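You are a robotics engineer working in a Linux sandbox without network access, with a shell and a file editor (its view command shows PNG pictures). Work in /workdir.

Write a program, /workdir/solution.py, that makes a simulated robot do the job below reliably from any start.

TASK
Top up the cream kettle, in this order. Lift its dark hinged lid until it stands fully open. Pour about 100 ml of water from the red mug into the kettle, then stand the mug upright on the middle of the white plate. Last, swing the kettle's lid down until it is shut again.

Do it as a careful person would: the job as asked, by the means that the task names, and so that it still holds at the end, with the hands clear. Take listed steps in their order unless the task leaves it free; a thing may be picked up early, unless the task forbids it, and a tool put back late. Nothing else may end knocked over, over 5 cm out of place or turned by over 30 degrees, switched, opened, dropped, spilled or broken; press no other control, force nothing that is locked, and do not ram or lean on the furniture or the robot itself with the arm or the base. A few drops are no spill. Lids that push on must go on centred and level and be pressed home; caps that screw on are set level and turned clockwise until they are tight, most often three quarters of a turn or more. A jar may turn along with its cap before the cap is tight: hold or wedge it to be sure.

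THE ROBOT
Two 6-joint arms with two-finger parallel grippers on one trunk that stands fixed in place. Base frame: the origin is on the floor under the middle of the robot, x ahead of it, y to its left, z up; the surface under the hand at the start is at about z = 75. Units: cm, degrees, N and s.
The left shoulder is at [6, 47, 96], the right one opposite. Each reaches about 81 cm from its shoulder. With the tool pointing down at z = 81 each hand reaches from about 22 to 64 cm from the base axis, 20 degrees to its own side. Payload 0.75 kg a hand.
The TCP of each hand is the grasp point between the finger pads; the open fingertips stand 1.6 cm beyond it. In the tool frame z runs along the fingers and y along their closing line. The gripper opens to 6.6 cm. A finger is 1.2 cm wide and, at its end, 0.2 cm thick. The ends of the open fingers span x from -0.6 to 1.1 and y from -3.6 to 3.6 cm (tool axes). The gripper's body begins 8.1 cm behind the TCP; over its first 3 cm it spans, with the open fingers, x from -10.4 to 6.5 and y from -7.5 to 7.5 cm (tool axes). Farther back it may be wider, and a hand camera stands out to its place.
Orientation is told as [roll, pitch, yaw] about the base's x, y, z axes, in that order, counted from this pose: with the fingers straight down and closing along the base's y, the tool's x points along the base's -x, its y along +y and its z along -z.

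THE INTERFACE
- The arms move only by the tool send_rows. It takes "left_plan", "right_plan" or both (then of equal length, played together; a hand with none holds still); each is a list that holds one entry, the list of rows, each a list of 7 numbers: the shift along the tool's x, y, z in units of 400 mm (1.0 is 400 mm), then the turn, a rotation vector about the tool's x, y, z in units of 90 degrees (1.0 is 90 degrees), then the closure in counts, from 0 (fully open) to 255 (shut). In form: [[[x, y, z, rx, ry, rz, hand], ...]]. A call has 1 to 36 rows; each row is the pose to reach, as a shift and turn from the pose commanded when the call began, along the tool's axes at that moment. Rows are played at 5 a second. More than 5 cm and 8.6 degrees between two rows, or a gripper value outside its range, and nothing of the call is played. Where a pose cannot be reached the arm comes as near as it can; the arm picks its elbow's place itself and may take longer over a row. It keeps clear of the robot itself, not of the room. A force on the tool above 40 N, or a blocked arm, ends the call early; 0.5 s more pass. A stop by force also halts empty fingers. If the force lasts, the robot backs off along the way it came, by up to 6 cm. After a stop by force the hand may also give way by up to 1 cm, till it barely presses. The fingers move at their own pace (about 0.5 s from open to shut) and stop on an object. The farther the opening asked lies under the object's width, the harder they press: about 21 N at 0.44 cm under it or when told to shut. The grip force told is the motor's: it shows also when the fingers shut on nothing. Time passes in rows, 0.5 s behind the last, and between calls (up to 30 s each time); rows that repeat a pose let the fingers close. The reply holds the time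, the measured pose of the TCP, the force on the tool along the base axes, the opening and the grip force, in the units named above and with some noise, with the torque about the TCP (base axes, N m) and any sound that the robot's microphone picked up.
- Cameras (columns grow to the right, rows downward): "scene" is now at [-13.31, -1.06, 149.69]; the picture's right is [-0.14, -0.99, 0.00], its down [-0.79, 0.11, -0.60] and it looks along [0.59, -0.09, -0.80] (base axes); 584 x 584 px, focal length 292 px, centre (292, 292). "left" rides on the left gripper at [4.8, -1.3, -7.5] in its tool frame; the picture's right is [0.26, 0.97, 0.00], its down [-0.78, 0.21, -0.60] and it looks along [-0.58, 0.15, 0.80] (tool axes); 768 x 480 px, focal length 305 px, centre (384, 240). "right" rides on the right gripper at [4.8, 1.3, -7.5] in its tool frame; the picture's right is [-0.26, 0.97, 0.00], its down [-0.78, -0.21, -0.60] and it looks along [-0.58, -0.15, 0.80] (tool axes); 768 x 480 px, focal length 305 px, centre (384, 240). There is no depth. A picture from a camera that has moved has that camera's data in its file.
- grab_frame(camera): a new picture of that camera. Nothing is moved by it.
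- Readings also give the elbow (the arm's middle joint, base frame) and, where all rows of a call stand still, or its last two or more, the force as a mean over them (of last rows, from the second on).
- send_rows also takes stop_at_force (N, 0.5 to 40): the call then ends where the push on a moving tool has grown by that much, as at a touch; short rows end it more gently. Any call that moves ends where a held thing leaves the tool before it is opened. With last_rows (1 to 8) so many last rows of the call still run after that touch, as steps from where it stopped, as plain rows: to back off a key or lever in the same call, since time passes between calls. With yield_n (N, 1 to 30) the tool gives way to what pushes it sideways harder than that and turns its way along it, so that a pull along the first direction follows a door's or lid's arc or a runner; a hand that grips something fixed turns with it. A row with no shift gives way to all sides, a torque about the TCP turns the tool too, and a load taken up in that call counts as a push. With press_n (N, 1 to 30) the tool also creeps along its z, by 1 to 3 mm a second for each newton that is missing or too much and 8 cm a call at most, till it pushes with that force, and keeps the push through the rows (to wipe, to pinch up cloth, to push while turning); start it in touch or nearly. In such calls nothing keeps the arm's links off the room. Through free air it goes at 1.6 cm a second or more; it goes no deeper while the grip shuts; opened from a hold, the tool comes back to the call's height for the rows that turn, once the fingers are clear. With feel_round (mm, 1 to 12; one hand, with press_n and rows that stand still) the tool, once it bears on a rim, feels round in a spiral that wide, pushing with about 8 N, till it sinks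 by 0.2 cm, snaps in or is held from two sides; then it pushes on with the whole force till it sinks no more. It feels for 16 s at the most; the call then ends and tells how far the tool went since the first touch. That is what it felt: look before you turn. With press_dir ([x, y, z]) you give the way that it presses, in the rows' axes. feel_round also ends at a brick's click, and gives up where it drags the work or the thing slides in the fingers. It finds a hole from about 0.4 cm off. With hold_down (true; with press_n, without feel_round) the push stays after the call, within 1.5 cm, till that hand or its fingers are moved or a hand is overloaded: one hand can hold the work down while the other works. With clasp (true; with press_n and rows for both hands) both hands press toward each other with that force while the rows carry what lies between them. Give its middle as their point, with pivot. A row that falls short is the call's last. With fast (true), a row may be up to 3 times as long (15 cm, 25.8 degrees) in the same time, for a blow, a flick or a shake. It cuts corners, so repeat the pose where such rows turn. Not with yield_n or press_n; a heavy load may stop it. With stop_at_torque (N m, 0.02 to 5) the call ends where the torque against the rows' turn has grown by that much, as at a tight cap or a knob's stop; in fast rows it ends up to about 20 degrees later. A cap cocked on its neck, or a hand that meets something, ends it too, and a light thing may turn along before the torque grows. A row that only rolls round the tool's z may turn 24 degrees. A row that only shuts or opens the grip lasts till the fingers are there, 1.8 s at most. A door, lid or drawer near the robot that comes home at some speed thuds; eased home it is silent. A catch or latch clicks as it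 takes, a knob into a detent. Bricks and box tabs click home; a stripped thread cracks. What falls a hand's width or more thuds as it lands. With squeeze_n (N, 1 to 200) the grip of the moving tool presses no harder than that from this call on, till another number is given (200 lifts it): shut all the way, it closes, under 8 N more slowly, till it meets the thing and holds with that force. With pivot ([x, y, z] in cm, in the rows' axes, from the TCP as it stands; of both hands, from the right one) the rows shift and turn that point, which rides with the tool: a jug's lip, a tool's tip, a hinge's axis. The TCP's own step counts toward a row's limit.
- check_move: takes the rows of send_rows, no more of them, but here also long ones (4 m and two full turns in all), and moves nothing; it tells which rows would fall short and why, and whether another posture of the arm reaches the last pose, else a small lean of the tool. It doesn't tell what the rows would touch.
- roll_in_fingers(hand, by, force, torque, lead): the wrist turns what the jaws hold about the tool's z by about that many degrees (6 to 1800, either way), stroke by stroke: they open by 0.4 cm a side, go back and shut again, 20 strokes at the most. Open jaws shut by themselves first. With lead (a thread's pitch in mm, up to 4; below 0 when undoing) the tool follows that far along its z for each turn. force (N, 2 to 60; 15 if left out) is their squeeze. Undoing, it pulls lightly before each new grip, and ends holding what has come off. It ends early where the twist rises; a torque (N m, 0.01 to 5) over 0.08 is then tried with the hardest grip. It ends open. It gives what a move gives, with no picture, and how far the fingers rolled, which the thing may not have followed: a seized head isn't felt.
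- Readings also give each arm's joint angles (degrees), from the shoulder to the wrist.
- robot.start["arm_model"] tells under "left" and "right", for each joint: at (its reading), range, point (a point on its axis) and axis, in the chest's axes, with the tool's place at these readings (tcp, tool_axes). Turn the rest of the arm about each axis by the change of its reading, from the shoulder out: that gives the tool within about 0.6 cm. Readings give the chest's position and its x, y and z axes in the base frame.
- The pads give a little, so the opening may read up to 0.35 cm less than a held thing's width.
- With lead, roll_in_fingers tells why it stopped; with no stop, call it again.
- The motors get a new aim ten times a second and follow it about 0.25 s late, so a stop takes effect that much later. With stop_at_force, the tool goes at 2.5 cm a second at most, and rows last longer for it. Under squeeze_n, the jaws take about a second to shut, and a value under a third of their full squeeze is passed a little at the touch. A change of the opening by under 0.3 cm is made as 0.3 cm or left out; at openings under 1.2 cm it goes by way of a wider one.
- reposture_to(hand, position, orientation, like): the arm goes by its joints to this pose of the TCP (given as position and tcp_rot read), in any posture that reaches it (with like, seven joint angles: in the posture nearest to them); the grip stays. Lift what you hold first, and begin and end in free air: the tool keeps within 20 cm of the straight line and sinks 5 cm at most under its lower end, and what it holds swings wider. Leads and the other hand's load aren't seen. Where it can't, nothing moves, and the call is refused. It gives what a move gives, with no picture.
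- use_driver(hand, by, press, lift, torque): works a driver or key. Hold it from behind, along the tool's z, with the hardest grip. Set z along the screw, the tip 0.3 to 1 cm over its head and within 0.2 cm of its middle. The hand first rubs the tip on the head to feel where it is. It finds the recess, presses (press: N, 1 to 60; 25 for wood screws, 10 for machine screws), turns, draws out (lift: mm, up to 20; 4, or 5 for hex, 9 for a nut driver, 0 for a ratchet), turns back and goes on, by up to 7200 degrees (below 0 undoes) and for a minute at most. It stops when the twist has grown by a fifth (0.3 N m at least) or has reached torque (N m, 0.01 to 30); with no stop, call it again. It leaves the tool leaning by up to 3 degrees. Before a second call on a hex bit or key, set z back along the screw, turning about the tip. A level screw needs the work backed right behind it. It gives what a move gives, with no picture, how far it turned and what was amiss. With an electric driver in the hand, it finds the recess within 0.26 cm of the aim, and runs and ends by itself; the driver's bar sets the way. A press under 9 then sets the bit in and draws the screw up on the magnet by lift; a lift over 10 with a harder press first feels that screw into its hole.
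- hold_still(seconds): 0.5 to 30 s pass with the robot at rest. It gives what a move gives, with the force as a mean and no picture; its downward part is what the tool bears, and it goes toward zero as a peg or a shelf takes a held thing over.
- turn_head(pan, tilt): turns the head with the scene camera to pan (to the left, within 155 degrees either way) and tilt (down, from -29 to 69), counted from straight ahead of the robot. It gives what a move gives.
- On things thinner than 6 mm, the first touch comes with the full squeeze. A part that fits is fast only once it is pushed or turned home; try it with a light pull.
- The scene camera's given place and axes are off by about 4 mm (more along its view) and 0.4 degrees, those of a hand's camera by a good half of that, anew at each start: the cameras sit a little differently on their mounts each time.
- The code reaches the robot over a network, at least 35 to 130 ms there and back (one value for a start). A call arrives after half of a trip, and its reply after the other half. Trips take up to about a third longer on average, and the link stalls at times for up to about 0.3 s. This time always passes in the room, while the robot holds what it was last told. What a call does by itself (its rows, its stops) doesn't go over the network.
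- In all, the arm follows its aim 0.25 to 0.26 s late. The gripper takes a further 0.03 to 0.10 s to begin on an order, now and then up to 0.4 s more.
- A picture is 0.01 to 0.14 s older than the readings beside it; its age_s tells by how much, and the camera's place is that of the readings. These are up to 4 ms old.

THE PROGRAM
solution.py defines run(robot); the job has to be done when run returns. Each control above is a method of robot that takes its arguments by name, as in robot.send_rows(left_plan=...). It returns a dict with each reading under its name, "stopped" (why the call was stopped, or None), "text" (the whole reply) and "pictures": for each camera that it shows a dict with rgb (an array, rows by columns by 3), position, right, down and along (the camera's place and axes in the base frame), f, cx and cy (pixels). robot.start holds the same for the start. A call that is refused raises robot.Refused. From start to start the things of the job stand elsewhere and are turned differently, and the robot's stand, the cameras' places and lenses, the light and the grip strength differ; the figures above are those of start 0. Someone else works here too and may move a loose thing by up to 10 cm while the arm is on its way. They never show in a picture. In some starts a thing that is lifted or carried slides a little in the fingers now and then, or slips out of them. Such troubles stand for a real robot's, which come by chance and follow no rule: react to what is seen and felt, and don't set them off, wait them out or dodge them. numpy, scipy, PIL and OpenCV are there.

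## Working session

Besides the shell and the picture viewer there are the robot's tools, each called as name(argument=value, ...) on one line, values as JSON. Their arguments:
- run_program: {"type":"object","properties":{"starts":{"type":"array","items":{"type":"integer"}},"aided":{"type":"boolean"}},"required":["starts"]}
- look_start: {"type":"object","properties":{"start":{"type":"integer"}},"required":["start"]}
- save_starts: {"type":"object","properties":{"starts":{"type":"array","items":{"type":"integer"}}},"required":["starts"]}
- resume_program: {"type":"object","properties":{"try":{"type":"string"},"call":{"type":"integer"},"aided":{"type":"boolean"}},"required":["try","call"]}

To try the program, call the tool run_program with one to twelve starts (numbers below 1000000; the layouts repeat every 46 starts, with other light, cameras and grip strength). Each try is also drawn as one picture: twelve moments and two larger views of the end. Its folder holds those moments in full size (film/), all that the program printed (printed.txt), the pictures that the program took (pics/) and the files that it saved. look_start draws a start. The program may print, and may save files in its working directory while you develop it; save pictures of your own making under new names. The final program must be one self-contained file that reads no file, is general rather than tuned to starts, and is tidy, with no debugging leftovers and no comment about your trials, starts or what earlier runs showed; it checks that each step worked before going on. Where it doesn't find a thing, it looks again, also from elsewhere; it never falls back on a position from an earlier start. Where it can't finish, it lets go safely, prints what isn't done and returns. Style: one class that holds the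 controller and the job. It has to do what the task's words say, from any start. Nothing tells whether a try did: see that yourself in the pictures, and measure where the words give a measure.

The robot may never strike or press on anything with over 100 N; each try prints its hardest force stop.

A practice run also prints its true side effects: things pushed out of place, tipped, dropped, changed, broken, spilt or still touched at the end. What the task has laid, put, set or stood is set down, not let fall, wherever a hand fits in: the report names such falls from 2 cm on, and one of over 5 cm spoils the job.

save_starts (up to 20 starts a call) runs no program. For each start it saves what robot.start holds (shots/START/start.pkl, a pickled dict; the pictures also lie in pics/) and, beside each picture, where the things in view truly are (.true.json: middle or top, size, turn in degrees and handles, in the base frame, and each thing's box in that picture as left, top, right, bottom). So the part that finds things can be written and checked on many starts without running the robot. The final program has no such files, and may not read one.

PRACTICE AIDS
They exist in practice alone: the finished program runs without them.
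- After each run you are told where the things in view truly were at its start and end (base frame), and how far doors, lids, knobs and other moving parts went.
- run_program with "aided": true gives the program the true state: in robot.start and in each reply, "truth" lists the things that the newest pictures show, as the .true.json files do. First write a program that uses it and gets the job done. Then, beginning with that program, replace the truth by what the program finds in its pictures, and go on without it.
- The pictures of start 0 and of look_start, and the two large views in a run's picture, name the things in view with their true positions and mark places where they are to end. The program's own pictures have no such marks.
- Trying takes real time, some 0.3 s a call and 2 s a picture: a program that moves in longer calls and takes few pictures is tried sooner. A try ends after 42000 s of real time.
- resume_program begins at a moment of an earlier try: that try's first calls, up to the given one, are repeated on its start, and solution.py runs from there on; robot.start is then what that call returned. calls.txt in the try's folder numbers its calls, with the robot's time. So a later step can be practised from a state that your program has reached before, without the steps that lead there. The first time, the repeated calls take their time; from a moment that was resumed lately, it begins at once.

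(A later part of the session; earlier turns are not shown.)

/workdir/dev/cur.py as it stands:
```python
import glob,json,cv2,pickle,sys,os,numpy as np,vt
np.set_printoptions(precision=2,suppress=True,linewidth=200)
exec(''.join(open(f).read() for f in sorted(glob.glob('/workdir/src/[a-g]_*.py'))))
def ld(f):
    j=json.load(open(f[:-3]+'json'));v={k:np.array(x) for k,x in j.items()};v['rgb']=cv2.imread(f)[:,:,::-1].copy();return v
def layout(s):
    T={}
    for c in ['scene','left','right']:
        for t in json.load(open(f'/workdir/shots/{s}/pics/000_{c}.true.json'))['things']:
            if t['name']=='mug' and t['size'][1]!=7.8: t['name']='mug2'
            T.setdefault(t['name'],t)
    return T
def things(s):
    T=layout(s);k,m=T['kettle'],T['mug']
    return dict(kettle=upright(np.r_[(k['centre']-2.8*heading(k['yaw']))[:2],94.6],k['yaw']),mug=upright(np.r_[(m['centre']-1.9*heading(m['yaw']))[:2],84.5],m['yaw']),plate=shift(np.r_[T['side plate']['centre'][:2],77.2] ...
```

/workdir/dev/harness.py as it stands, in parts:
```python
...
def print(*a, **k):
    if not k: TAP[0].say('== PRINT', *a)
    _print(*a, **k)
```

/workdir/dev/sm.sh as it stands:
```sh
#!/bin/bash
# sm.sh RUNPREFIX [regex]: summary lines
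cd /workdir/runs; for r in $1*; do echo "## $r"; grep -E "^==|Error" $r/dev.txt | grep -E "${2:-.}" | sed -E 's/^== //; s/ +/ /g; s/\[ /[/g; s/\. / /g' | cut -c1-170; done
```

```bash
cd /workdir/dev; for s in 1033 1034 792; do ./sm.sh 078_start$s "plan pour|plan carry|hold|gauge|PRINT" | cut -c1-100; done; grep -hE "force on|left the tool" ../runs/078_*/dev.txt | grep -v PRINT | cut -c1-165; python3 q101.py 03 04 05 06 07
```

```text
## 078_start1033
plan pour 10.5 0 left
gauge 137 [5 5 5.08 4.98]
plan pour 7.3
hold -2.0 [-18 -1.2] w 0.43 tilt 8.7 sh 0.79 9 err [1 0.7 0 ]
plan pour 7.0 [0 300 12.5 9 ]
hold 0.7 [-21.1 1.6] w 0.36 tilt 30.5 sh 0.86 30 err [1.2 0.8 -0.4]
PRINT trouble: the mug doesn't sit well in the fingers
hold 0.9 [-24.4 2.3] w 0.36 tilt 20.3 sh 0.84 21 err [1 0.8 -0.1]
plan pour 8.8 0 left
gauge 137 [5.04 4.98 5.1 4.96]
plan pour 6.5
hold -2.0 [-18.9 -1.4] w 0.43 tilt 8.3 sh 0.81 8 err [1.1 0.7 0 ]
plan pour 5.9 [0 300 12.5 9 ]
hold -1.8 [-14.9 -0.4] w 0.4 tilt 35.7 sh 0.69 36 err [1.2 0.6 -0.3]
PRINT trouble: the left arm was stopped: stopped in row 26 (left hand): the force on the tool passed
hold -1.9 [-14.5 -0.7] w 0.4 tilt 1.7 sh 0.78 2 err [1 0.5 0.1]
plan pour 15.0 0 left
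gauge 138 [5.02 4.94 5.06 4.92]
plan pour 6.7
hold -2.0 [-19 -1.1] w 0.5 tilt 7.9 sh 0.86 5 err [1 0.3 0.2]
plan pour 6.2 [10 150 12.5 9 ]
hold -1.9 [-16.9 -0.1] w 0.43 tilt 34.4 sh 0.81 34 err [1.4 0.6 -0.2]
plan pour 7.5 [10 165 15.5 9 ]
hold -1.9 [-16.8 0.3] w 0.43 tilt 31.8 sh 0.81 31 err [1.4 0.5 -0.1]
hold -1.9 [-16.2 -0.3] w 0.43 tilt 49.7 sh 0.85 49 err [1.5 0.5 -0.2]
hold -1.9 [-16.7 0.2] w 0.43 tilt 79.3 sh 0.77 78 err [1.6 0.6 -0.1]
hold -1.9 [-14 -0.1] w 0.4 tilt 2.2 sh 0.91 1 err [0.9 0.1 0.2]
gauge 38 [7.92 7.72 7.94 7.74]
PRINT poured about 100 ml
plan carry the mug 0.3
hold -1.8 [0.6 -1 ] w 0.4 tilt 0.8 sh 0.96 0 err [-0 0.5 -0.1]
hold 0.4 [3.4 1 ] w 0.4 tilt 2.9 sh 1.09 3 err [0.5 0.5 -0 ]
PRINT done
## 078_start1034
plan pour 4.7 3 left
plan carry the mug 0.2
hold -2.2 [1.2 -0.2] w 0.38 tilt 0.6 sh 0.87 1 err [0.3 -0.5 -0.1]
PRINT trouble: the right arm was stopped: stopped in row 6 (right hand): the held thing left the too
plan pour 4.0 0 left
gauge 127 [5.3 5.26 5.22 5.3 ]
plan pour 3.0
hold -2.0 [-12.2 -2.2] w 0.42 tilt 2.6 sh 0.95 3 err [-0.3 0.2 -0.2]
plan pour 2.7 [10 90 12.5 6 ]
hold -2.0 [-12.1 -2.6] w 0.42 tilt 33.2 sh 0.83 33 err [0.2 -0.1 -0.2]
hold -2.0 [-12.1 -2.8] w 0.42 tilt 50.6 sh 0.82 51 err [0.1 -0 -0.2]
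hold -2.0 [-12.2 -2.8] w 0.42 tilt 81.0 sh 0.81 81 err [0.1 0.1 -0.3]
hold -2.0 [-12 -2.6] w 0.42 tilt 0.5 sh 0.97 1 err [-0.2 0.2 -0.1]
gauge 24 [8.16 8.3 8.16 8.3 ]
PRINT poured about 104 ml
plan carry the mug 0.2
hold -2.0 [1.5 0.2] w 0.35 tilt 1.1 sh 0.93 1 err [0.3 -0.6 0 ]
hold -0.9 [-1.5 -1.3] w 0.35 tilt 3.8 sh 0.98 5 err [0.3 -0.5 -0.2]
PRINT trouble: the left fingers didn't get a good hold
PRINT done
## 078_start792
plan pour 6.7 0 left
gauge 148 [4.68 4.86 4.72 4.6 ]
plan pour 5.2
hold -2.0 [-26.4 -0.8] w 0.77 tilt 0.6 sh 0.81 0 err [0.2 0.3 -0.1]
plan pour 3.9 [10 300 15.5 6 ]
PRINT trouble: the left arm was stopped: stopped in row 9 (left hand): the held thing left the tool;
plan pour 6.7 0 left
gauge 134 [5.06 5.1 5.1 4.92]
plan pour 5.0
hold -2.4 [-24.1 -0.6] w 0.73 tilt 2.5 sh 0.82 1 err [0.5 0.2 0.2]
plan pour 3.8 [10 300 15.5 6 ]
hold -1.9 [-9 -1.5] w 0.51 tilt 46.6 sh 0.73 46 err [0 0.3 0.1]
plan pour 6.1 [10 270 15.5 9 ]
hold -1.8 [-11.5 -1 ] w 0.51 tilt 29.3 sh 0.82 31 err [-0.1 0.1 -0.1]
hold -1.9 [-9 -1.7] w 0.51 tilt 52.2 sh 0.81 51 err [0.1 0.1 0 ]
hold -2.0 [-8.7 -1.4] w 0.51 tilt 79.7 sh 0.68 79 err [-0 0.1 -0 ]
hold -1.9 [-9.1 -1.6] w 0.51 tilt 0.4 sh 0.88 1 err [0.1 0.3 -0 ]
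gauge 36 [8 7.94 7.82 7.7 ]
PRINT poured about 99 ml
plan carry the mug 0.2
hold -1.9 [-0.1 -0.3] w 0.37 tilt 1.4 sh 0.81 2 err [0.1 -0.1 -0.1]
hold -1.5 [-0.3 -0.4] w 0.35 tilt 0.2 sh 0.80 1 err [0 -0.2 0.1]
PRINT done
176 pour>tip>move l t 591.3 [ 54.4   0.8 109.4] e [-0.2  0.1 -1.4] F [-28  19 -14] w 0.4 | lid 82.0 K [57.2,7.6,84.8] 97.0 0 M [55.0,0.4,104.9] 168.0 46 {'stopped': 
96 bring_over>travel>move r t 301.7 [29.2 -8.5 88.4] e [-0.2  0.3  1.3] F [-2 -5 -2] w 0.0 | lid 81.9 K [47.7,11.9,84.8] 69.0 0 M [29.2,-9.9,79.7] -83.0 0 {'stopped'
214 swing_lid>swing_by_knob>move l t 740.8 [ 38.8  14.9 101.8] e [-0.3  2.6  4. ] F [ 1 -2  2] w 1.96 | lid 2.9 K [38.9,16.6,84.8] 98.0 0 M [30.4,-35.8,80.2] -119.0 
91 tip>travel>move l t 338.1 [37.7 -7.9 83. ] e [  2.8  -6.4 -15.9] F [-7 12 -1] w 0.65 | lid 81.7 K [43.7,13.6,84.8] -155.0 0 M [34.2,-10.7,79.9] -82.0 3 {'stopped'
100 tip>travel>move l t 342.8 [41.2 -0.2 92.9] e [ 1.3 -2.2 -5.2] F [-7  9 -4] w 0.0 | lid 81.9 K [59.1,18.7,84.8] -175.0 0 M [43.3,-2.4,79.7] -124.0 0 {'stopped': '
215 lifts; F pct [20.6 21.9 31.9 33.2]
031:25 173 l az-123 y-4 lean-28 F34 w0.53 [-1.8 -1.6] ('tip>travel>move', 'in row 10', 11.9)
031:25 210 l az-100 y-3 lean-15 F33 w0.48 [-1.  -1.1] ('tip>travel>move', 'in row 10', 12.0)
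031:80 159 l az117 y-4 lean-14 F31 w0.52 [-1.8 -1.6 -1.2 -1.4 -0.9  0.2] 
037:47 75 l az58 y-4 lean-28 F21 w0.65 [-1.6 -1.5 -1.2 -0.6 -0.6 -0.6] 
037:54 177 r az93 y4 lean-0 F30 w0.35 [-1.8 -1.7 -0.8] 
037:70 89 l az-88 y4 lean12 F21 w0.53 [-1.5 -1.3 -1.3 -1.3 -1.3  0. ] 
039:58 8 l az-88 y4 lean-28 F32 w0.69 [-1.7 -1.6] ('tip>travel>move', 'in row 24', 5.7)
041:61 110 r az61 y4 lean-28 F21 w0.55 [-1.3 -0.9  1.4  1.4  1.4  1.5] ('set_down>settle>move', 'in row 14', 6.7)
050:95 135 l az-92 y-4 lean-28 F33 w0.61 [-2.3 -2.3] ('tip>travel>move', 'in row 9 ', 9.1)
054:41 192 r az-85 y4 lean12 F28 w0.45 [-2.2 -0.4 -0.2] 
055:41 81 l az-126 y-3 lean-0 F28 w0.40 [-2.3 -2.2 -1.6 -1.6 -1.6 -1.6 -1.3] 
065:53 163 r az87 y-3 lean-0 F33 w0.35 [-2.1 -1.8 -0.4] 
068:746 91 l az-96 y-4 lean-28 F32 w0.63 [-1.9 -0.3 -0.4 -0.4 -0.4 -0.2] 
068:781 139 l az-58 y4 lean-14 F22 w0.48 [-2.1 -2.  -1.4 -1.4 -1.4 -1. ] 
068:781 192 r az93 y4 lean0 F22 w0.36 [-2.5 -2.1 -1. ] 
070:757 177 r az151 y4 lean-0 F26 w0.38 [-2.1 -0.5  0.1] 
073:25 163 r az65 y4 lean-0 F33 w0.42 [-3.1 -2.9 -2.2] 
074:56 218 r az63 y4 lean-0 F29 w0.45 [-2.2 -2.1 -1.3] 
076:1032 192 r az-93 y-4 lean-0 F33 w0.35 [-2.2 -2.1 -0.3] 
076:1034 175 l az-65 y-4 lean12 F26 w0.54 [-2.3 -0.2] ('tip>travel>move', 'in row 6 ', 7.0)
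076:1034 271 r az-97 y-4 lean-0 F26 w0.38 [-2.1 -2.1] ('bring_over>travel>move', 'in row 5 ', 6.7)
078:1033 122 l az61 y4 lean-28 F33 w0.58 [-2.1 -2.   0.7  0.9] 
078:1033 282 r az154 y3 lean0 F34 w0.40 [-1.9 -1.8  0.4] 
078:1034 94 r az-91 y-4 lean0 F26 w0.38 [-2.3 -2.2] ('bring_over>travel>move', 'in row 6 ', 6.0)
078:1034 187 r az88 y-4 lean0 F27 w0.35 [-2.1 -2.  -0.9] 
078:58 134 l az-89 y4 lean-0 F32 w0.41 [-1.9 -1.5 -1.5 -1.4 -1.4 -0.8] 
078:58 185 r az61 y4 lean0 F32 w0.43 [-2.3 -2.1 -1.3] 
078:792 98 l az175 y-3 lean-28 F32 w0.77 [-2.1 -2. ] ('tip>travel>move', 'in row 9 ', 10.5)
```

```bash
cd /workdir; cat src/[a-g]_*.py > solution.py; cp solution.py old/solution_079.py
```

```text
(no output)
```

run_program(starts=[1040,1041,1042,1043,1044,1045,1046,1047,1048,1049,1050,1051])

```text
start 1040: the program ran to its end; ended at 606 s after 206 calls; force stops 0; side effects: none; picture: runs/079_start1040/film.png
truly, at the start (base frame, cm): kettle lid middle [54.5, 34.9, 94.9], turned to -0.0 degrees (shut 0.0, open 82.0); mug middle [41.8, 7.1, 79.7], turned 80.0 degrees; kettle middle [57.3, 34.2, 84.8], turned -13.0 degrees; side plate middle [37.6, -13.9, 76.1], turned 159.0 degrees
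truly, at the end (base frame, cm): kettle lid middle [54.5, 34.9, 94.9], turned to -0.0 degrees (shut 0.0, open 82.0); mug middle [38.2, -12.6, 80.2], turned 73.0 degrees; kettle middle [57.2, 34.2, 84.8], turned -13.0 degrees; side plate middle [37.6, -13.9, 76.1], turned 159.0 degrees; lid middle [62.0, 57.0, 85.3], turned -80.0 degrees; choc spread jar middle [62.0, 57.0, 80.5], turned -80.0 degrees
truly, parts that move: kettle lid turns from 0 (shut) to 82 (open) degrees: -0 at the start, -0 to 82 on the way, -0 at the end; kettle switch turns from 0 (shut) to 14 (open) degrees: -0 at the start, -0 to -0 on the way, 0 at the end; kitchen scale tare button slides from 0 (shut) to 2 (open) mm: -0 at the start, -0 to -0 on the way, -0 at the end; dial turns from 0 (shut) to 355 (open) degrees: 0 at the start, 0 to 0 on the way, 0 at the end
poured about 102 ml
done

start 1041: the program ran to its end; ended at 762 s after 219 calls; force stops 0; side effects: none; picture: runs/079_start1041/film.png
truly, at the start (base frame, cm): kettle lid middle [53.3, 18.0, 94.9], turned to -0.0 degrees (shut 0.0, open 82.0); mug middle [33.0, -4.0, 79.7], turned 4.0 degrees; kettle middle [50.7, 17.0, 84.8], turned -158.0 degrees; side plate middle [33.2, -24.2, 76.1], turned -72.0 degrees; kettle switch middle [44.9, 25.1, 77.2], turned to -0.0 degrees (shut 0.0, open 14.0)
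truly, at the end (base frame, cm): kettle lid middle [53.1, 18.0, 94.9], turned to -0.0 degrees (shut 0.0, open 82.0); mug middle [35.1, -24.1, 80.2], turned 1.0 degrees; kettle middle [50.4, 17.2, 84.8], turned -161.0 degrees; side plate middle [33.2, -24.2, 76.1], turned -72.0 degrees; lid middle [57.0, 42.0, 85.3], turned -80.0 degrees; teaspoon middle [35.0, 70.0, 75.7], turned -90.0 degrees; choc spread jar middle [57.0, 42.0, 80.5], turned -80.0 degrees
truly, parts that move: kettle lid turns from 0 (shut) to 82 (open) degrees: -0 at the start, -0 to 82 on the way, -0 at the end; kettle switch turns from 0 (shut) to 14 (open) degrees: -0 at the start, -0 to -0 on the way, 0 at the end; dial turns from 0 (shut) to 355 (open) degrees: 0 at the start, 0 to 0 on the way, 0 at the end; kitchen scale tare button slides from 0 (shut) to 2 (open) mm: -0 at the start, -0 to -0 on the way, -0 at the end
poured about 101 ml
done

start 1042: the program ran to its end; ended at 679 s after 210 calls; force stops 0; side effects: none; picture: runs/079_start1042/film.png
truly, at the start (base frame, cm): kettle lid middle [56.0, 27.2, 94.9], turned to -0.0 degrees (shut 0.0, open 82.0); mug middle [30.4, 3.1, 79.7], turned -93.0 degrees; kettle middle [55.4, 30.0, 84.8], turned 103.0 degrees; side plate middle [31.9, -20.8, 76.1], turned -54.0 degrees
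truly, at the end (base frame, cm): kettle lid middle [55.7, 26.6, 94.9], turned to -0.0 degrees (shut 0.0, open 82.0); mug middle [32.3, -22.5, 80.2], turned -82.0 degrees; kettle middle [54.7, 29.2, 84.8], turned 111.0 degrees; side plate middle [31.9, -20.8, 76.1], turned -54.0 degrees; lid middle [57.0, 52.0, 85.3], turned -80.0 degrees; choc spread jar middle [57.0, 52.0, 80.5], turned -80.0 degrees
truly, parts that move: kettle lid turns from 0 (shut) to 82 (open) degrees: -0 at the start, -0 to 82 on the way, -0 at the end; kettle switch turns from 0 (shut) to 14 (open) degrees: -0 at the start, -0 to -0 on the way, 0 at the end; kitchen scale tare button slides from 0 (shut) to 2 (open) mm: -0 at the start, -0 to -0 on the way, -0 at the end
poured about 99 ml
done

start 1043: the program ran to its end; ended at 731 s after 230 calls; force stops 0; side effects: none; picture: runs/079_start1043/film.png
truly, at the start (base frame, cm): kettle lid middle [46.8, 13.6, 94.9], turned to -0.0 degrees (shut 0.0, open 82.0); mug middle [34.9, -16.1, 79.7], turned 116.0 degrees; kettle middle [49.4, 14.6, 84.8], turned 23.0 degrees; side plate middle [37.5, -37.5, 76.1], turned -88.0 degrees
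truly, at the end (base frame, cm): kettle lid middle [46.6, 13.6, 94.9], turned to -0.0 degrees (shut 0.0, open 82.0); mug middle [37.2, -35.9, 80.2], turned 100.0 degrees; kettle middle [49.0, 15.0, 84.8], turned 30.0 degrees; side plate middle [37.5, -37.5, 76.1], turned -88.0 degrees; teaspoon middle [35.0, 60.0, 75.7], turned -90.0 degrees; dial middle [55.0, 69.5, 79.8], turned to 0.0 degrees (shut 0.0, open 355.0); lid middle [57.0, 32.0, 85.3], turned -80.0 degrees
truly, parts that move: kettle lid turns from 0 (shut) to 82 (open) degrees: -0 at the start, -0 to 81.9 on the way, -0 at the end; dial turns from 0 (shut) to 355 (open) degrees: 0 at the start, 0 to 0 on the way, 0 at the end; kettle switch turns from 0 (shut) to 14 (open) degrees: -0 at the start, -0 to -0 on the way, 0 at the end; kitchen scale tare button slides from 0 (shut) to 2 (open) mm: -0 at the start, -0 to -0 on the way, -0 at the end; egg box lid turns from 0 (shut) to 150 (open) degrees: -0 at the start, -0 to -0 on the way, -0 at the end
poured about 96 ml
done

start 1044: the program ran to its end; ended at 693 s after 217 calls; force stops 0; side effects: none; picture: runs/079_start1044/film.png
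truly, at the start (base frame, cm): kettle lid middle [46.5, 36.1, 94.9], turned to -0.0 degrees (shut 0.0, open 82.0); mug middle [32.8, 1.2, 79.7], turned 140.0 degrees; kettle middle [43.7, 35.9, 84.8], turned -175.0 degrees; side plate middle [33.3, -22.8, 76.1], turned 140.0 degrees; kettle switch middle [40.5, 45.4, 77.2], turned to -0.0 degrees (shut 0.0, open 14.0); lid middle [57.0, 52.0, 85.3], turned -80.0 degrees; choc spread jar middle [57.0, 52.0, 80.5], turned -80.0 degrees
truly, at the end (base frame, cm): kettle lid middle [46.7, 36.3, 94.9], turned to -0.0 degrees (shut 0.0, open 82.0); mug middle [33.7, -21.2, 80.2], turned 79.0 degrees; kettle middle [43.9, 36.2, 84.8], turned -177.0 degrees; side plate middle [33.3, -22.8, 76.1], turned 140.0 degrees; lid middle [57.0, 52.0, 85.3], turned -80.0 degrees; kettle switch middle [41.0, 45.7, 77.2], turned to 0.0 degrees (shut 0.0, open 14.0); choc spread jar middle [57.0, 52.0, 80.5], turned -80.0 degrees
truly, parts that move: kettle lid turns from 0 (shut) to 82 (open) degrees: -0 at the start, -0 to 82 on the way, -0 at the end; kettle switch turns from 0 (shut) to 14 (open) degrees: -0 at the start, -0 to -0 on the way, 0 at the end; kitchen scale tare button slides from 0 (shut) to 2 (open) mm: -0 at the start, -0 to -0 on the way, -0 at the end
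poured about 103 ml
done

start 1045: the program ran to its end; ended at 696 s after 226 calls; force stops 0; side effects: none; picture: runs/079_start1045/film.png
truly, at the start (base frame, cm): kettle lid middle [47.9, 14.3, 94.9], turned to -0.0 degrees (shut 0.0, open 82.0); mug middle [29.4, -14.2, 79.7], turned 45.0 degrees; kettle middle [48.5, 11.5, 84.8], turned -77.0 degrees; side plate middle [28.8, -37.5, 76.1], turned 15.0 degrees; kettle switch middle [39.6, 7.0, 77.2], turned to -0.0 degrees (shut 0.0, open 14.0)
truly, at the end (base frame, cm): kettle lid middle [48.0, 14.3, 94.9], turned to -0.0 degrees (shut 0.0, open 82.0); mug middle [28.5, -35.6, 80.2], turned 105.0 degrees; kettle middle [48.5, 11.5, 84.8], turned -77.0 degrees; side plate middle [28.8, -37.5, 76.1], turned 15.0 degrees; lid middle [52.0, 37.0, 85.3], turned -80.0 degrees; teaspoon middle [30.0, 65.0, 75.7], turned -90.0 degrees; dial middle [50.0, 74.5, 79.8], turned to 0.0 degrees (shut 0.0, open 355.0); choc spread jar middle [52.0, 37.0, 80.5], turned -80.0 degrees; kitchen timer middle [50.0, 74.5, 76.7], turned -75.0 degrees
truly, parts that move: kettle lid turns from 0 (shut) to 82 (open) degrees: -0 at the start, -0 to 82 on the way, -0 at the end; kettle switch turns from 0 (shut) to 14 (open) degrees: -0 at the start, -0 to -0 on the way, 0 at the end; dial turns from 0 (shut) to 355 (open) degrees: 0 at the start, 0 to 0 on the way, 0 at the end; kitchen scale tare button slides from 0 (shut) to 2 (open) mm: -0 at the start, -0 to -0 on the way, -0 at the end
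poured about 106 ml
done

start 1046: the program ran to its end; ended at 742 s after 223 calls; force stops 0; side effects: none; picture: runs/079_start1046/film.png
truly, at the start (base frame, cm): kettle lid middle [54.2, 23.0, 94.9], turned to -0.0 degrees (shut 0.0, open 82.0); mug middle [36.3, -5.4, 79.7], turned -55.0 degrees; kettle middle [51.4, 23.3, 84.8], turned 175.0 degrees; side plate middle [30.7, -31.6, 76.1], turned -83.0 degrees
truly, at the end (base frame, cm): kettle lid middle [54.3, 23.2, 94.9], turned to -0.0 degrees (shut 0.0, open 82.0); mug middle [29.5, -33.3, 80.2], turned -119.0 degrees; kettle middle [51.6, 23.9, 84.8], turned 167.0 degrees; side plate middle [30.7, -31.6, 76.1], turned -83.0 degrees; lid middle [57.0, 42.0, 85.3], turned -80.0 degrees; teaspoon middle [35.0, 70.0, 75.7], turned -90.0 degrees; choc spread jar middle [57.0, 42.0, 80.5], turned -80.0 degrees
truly, parts that move: kettle lid turns from 0 (shut) to 82 (open) degrees: -0 at the start, -0 to 82 on the way, -0 at the end; kettle switch turns from 0 (shut) to 14 (open) degrees: -0 at the start, -0 to -0 on the way, 0 at the end; kitchen scale tare button slides from 0 (shut) to 2 (open) mm: -0 at the start, -0 to -0 on the way, -0 at the end; dial turns from 0 (shut) to 355 (open) degrees: 0 at the start, 0 to 0 on the way, 0 at the end
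poured about 107 ml
done

start 1047: the program ran to its end; ended at 796 s after 263 calls; force stops 0; side effects: none; picture: runs/079_start1047/film.png
truly, at the start (base frame, cm): kettle lid middle [49.0, 10.8, 94.9], turned to -0.0 degrees (shut 0.0, open 82.0); mug middle [39.8, -18.6, 79.7], turned -54.0 degrees; kettle middle [51.7, 9.8, 84.8], turned -20.0 degrees; side plate middle [34.0, -40.4, 76.1], turned -120.0 degrees
truly, at the end (base frame, cm): kettle lid middle [49.0, 10.7, 94.9], turned to -0.0 degrees (shut 0.0, open 82.0); mug middle [32.5, -41.5, 80.2], turned -136.0 degrees; kettle middle [51.6, 9.8, 84.8], turned -19.0 degrees; side plate middle [34.0, -40.4, 76.1], turned -120.0 degrees; teaspoon middle [35.0, 65.0, 75.7], turned -90.0 degrees; lid middle [57.0, 37.0, 85.3], turned -80.0 degrees; dial middle [55.0, 74.5, 79.8], turned to 0.0 degrees (shut 0.0, open 355.0)
truly, parts that move: kettle lid turns from 0 (shut) to 82 (open) degrees: -0 at the start, -0 to 81.8 on the way, -0 at the end; dial turns from 0 (shut) to 355 (open) degrees: 0 at the start, 0 to 0 on the way, 0 at the end; kettle switch turns from 0 (shut) to 14 (open) degrees: -0 at the start, -0 to -0 on the way, 0 at the end
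trouble: the right arm was stopped: stopped in row 1 (right hand): the held thing left the tool; the commanded pose is now the measured one
poured about 97 ml
done

start 1048: the program ran to its end; ended at 708 s after 228 calls; force stops 0; side effects: none; picture: runs/079_start1048/film.png
truly, at the start (base frame, cm): kettle lid middle [53.2, 20.1, 94.9], turned to -0.0 degrees (shut 0.0, open 82.0); mug middle [30.4, -4.2, 79.7], turned 131.0 degrees; kettle middle [50.5, 21.0, 84.8], turned 162.0 degrees; side plate middle [32.1, -27.6, 76.1], turned 94.0 degrees
truly, at the end (base frame, cm): kettle lid middle [53.6, 20.4, 94.9], turned to -0.0 degrees (shut 0.0, open 82.0); mug middle [30.8, -27.1, 80.2], turned 155.0 degrees; kettle middle [51.0, 21.5, 84.8], turned 158.0 degrees; side plate middle [32.1, -27.6, 76.1], turned 94.0 degrees; lid middle [57.0, 42.0, 85.3], turned -80.0 degrees; teaspoon middle [35.0, 70.0, 75.7], turned -90.0 degrees; choc spread jar middle [57.0, 42.0, 80.5], turned -80.0 degrees
truly, parts that move: kettle lid turns from 0 (shut) to 82 (open) degrees: -0 at the start, -0 to 82 on the way, -0 at the end; kettle switch turns from 0 (shut) to 14 (open) degrees: -0 at the start, -0 to -0 on the way, 0 at the end; kitchen scale tare button slides from 0 (shut) to 2 (open) mm: -0 at the start, -0 to -0 on the way, -0 at the end; dial turns from 0 (shut) to 355 (open) degrees: 0 at the start, 0 to 0 on the way, 0 at the end
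poured about 100 ml
done

start 1049: the program ran to its end; ended at 764 s after 224 calls; force stops 0; side effects: none; picture: runs/079_start1049/film.png
truly, at the start (base frame, cm): kettle lid middle [53.6, 25.4, 94.9], turned to -0.0 degrees (shut 0.0, open 82.0); mug middle [32.4, 5.4, 79.7], turned -88.0 degrees; kettle middle [51.1, 26.7, 84.8], turned 154.0 degrees; side plate middle [32.5, -19.6, 76.1], turned 96.0 degrees; lid middle [57.0, 52.0, 85.3], turned -80.0 degrees; kettle switch middle [53.1, 36.4, 77.2], turned to -0.0 degrees (shut 0.0, open 14.0)
truly, at the end (base frame, cm): kettle lid middle [53.5, 25.2, 94.9], turned to -0.0 degrees (shut 0.0, open 82.0); mug middle [31.5, -21.0, 80.2], turned -133.0 degrees; kettle middle [51.0, 26.4, 84.8], turned 155.0 degrees; side plate middle [32.5, -19.6, 76.1], turned 96.0 degrees; lid middle [57.0, 52.0, 85.3], turned -80.0 degrees; choc spread jar middle [57.0, 52.0, 80.5], turned -80.0 degrees; teaspoon middle [35.0, 80.0, 75.7], turned -90.0 degrees
truly, parts that move: kettle lid turns from 0 (shut) to 82 (open) degrees: -0 at the start, -0 to 82 on the way, -0 at the end; kettle switch turns from 0 (shut) to 14 (open) degrees: -0 at the start, -0 to -0 on the way, 0 at the end; kitchen scale tare button slides from 0 (shut) to 2 (open) mm: -0 at the start, -0 to -0 on the way, -0 at the end
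poured about 97 ml
done

start 1050: the program ran to its end; ended at 608 s after 205 calls; force stops 0; side effects: none; picture: runs/079_start1050/film.png
truly, at the start (base frame, cm): kettle lid middle [46.3, 15.1, 94.9], turned to -0.0 degrees (shut 0.0, open 82.0); mug middle [30.7, 3.5, 79.7], turned -71.0 degrees; kettle middle [49.1, 15.0, 84.8], turned 0.0 degrees; side plate middle [29.8, -20.5, 76.1], turned 68.0 degrees; lid middle [52.0, 42.0, 85.3], turned -80.0 degrees
truly, at the end (base frame, cm): kettle lid middle [46.3, 14.9, 94.9], turned to -0.0 degrees (shut 0.0, open 82.0); mug middle [29.2, -21.9, 80.2], turned -126.0 degrees; kettle middle [49.1, 14.9, 84.8], turned 1.0 degrees; side plate middle [29.8, -20.5, 76.1], turned 68.0 degrees; lid middle [52.0, 42.0, 85.3], turned -80.0 degrees; teaspoon middle [30.0, 70.0, 75.7], turned -90.0 degrees; choc spread jar middle [52.0, 42.0, 80.5], turned -80.0 degrees; dial middle [50.0, 79.5, 79.8], turned to 0.0 degrees (shut 0.0, open 355.0)
truly, parts that move: kettle lid turns from 0 (shut) to 82 (open) degrees: -0 at the start, -0 to 82 on the way, -0 at the end; dial turns from 0 (shut) to 355 (open) degrees: 0 at the start, 0 to 0 on the way, 0 at the end; kitchen scale tare button slides from 0 (shut) to 2 (open) mm: -0 at the start, -0 to -0 on the way, -0 at the end; kettle switch turns from 0 (shut) to 14 (open) degrees: -0 at the start, -0 to -0 on the way, 0 at the end
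poured about 106 ml
done

start 1051: the program ran to its end; ended at 775 s after 233 calls; force stops 0; side effects: none; picture: runs/079_start1051/film.png
truly, at the start (base frame, cm): kettle lid middle [40.9, 17.8, 94.9], turned to -0.0 degrees (shut 0.0, open 82.0); mug middle [25.2, -13.2, 79.7], turned 179.0 degrees; kettle middle [43.0, 19.6, 84.8], turned 43.0 degrees; side plate middle [31.1, -32.0, 76.1], turned -100.0 degrees
truly, at the end (base frame, cm): kettle lid middle [41.1, 18.2, 94.9], turned to -0.0 degrees (shut 0.0, open 82.0); mug middle [29.6, -33.0, 80.2], turned -136.0 degrees; kettle middle [43.1, 20.1, 84.8], turned 43.0 degrees; side plate middle [31.1, -32.0, 76.1], turned -100.0 degrees; lid middle [52.0, 42.0, 85.3], turned -80.0 degrees; teaspoon middle [30.0, 70.0, 75.7], turned -90.0 degrees; choc spread jar middle [52.0, 42.0, 80.5], turned -80.0 degrees; dial middle [50.0, 79.5, 79.8], turned to 0.0 degrees (shut 0.0, open 355.0)
truly, parts that move: kettle lid turns from 0 (shut) to 82 (open) degrees: -0 at the start, -0 to 82 on the way, -0 at the end; kitchen scale tare button slides from 0 (shut) to 2 (open) mm: -0 at the start, -0 to -0 on the way, -0 at the end; kettle switch turns from 0 (shut) to 14 (open) degrees: -0 at the start, -0 to -0 on the way, 0 at the end; dial turns from 0 (shut) to 355 (open) degrees: 0 at the start, 0 to 0 on the way, 0 at the end
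poured about 101 ml
done
```

```bash
cd /workdir; python3 - <<'E'
import numpy as np
D=[(38.2,-12.6,73,37.6,-13.9),(35.1,-24.1,1,33.2,-24.2),(32.3,-22.5,-82,31.9,-20.8),(37.2,-35.9,100,37.5,-37.5),(33.7,-21.2,79,33.3,-22.8),(28.5,-35.6,105,28.8,-37.5),(29.5,-33.3,-119,30.7,-31.6),(32.5,-41.5,-136,34,-40.4),(30.8,-27.1,155,32.1,-27.6),(31.5,-21,-133,32.5,-19.6),(29.2,-21.9,-126,29.8,-20.5),(29.6,-33,-136,31.1,-32)]
print([round(float(np.hypot(x-1.9*np.cos(np.radians(a))-px,y-1.9*np.sin(np.radians(a))-py)),1) for x,y,a,px,py in D])
E
```

```text
[0.5, 0.1, 0.2, 0.3, 0.3, 0.2, 0.3, 0.3, 0.5, 0.3, 0.5, 0.3]
```

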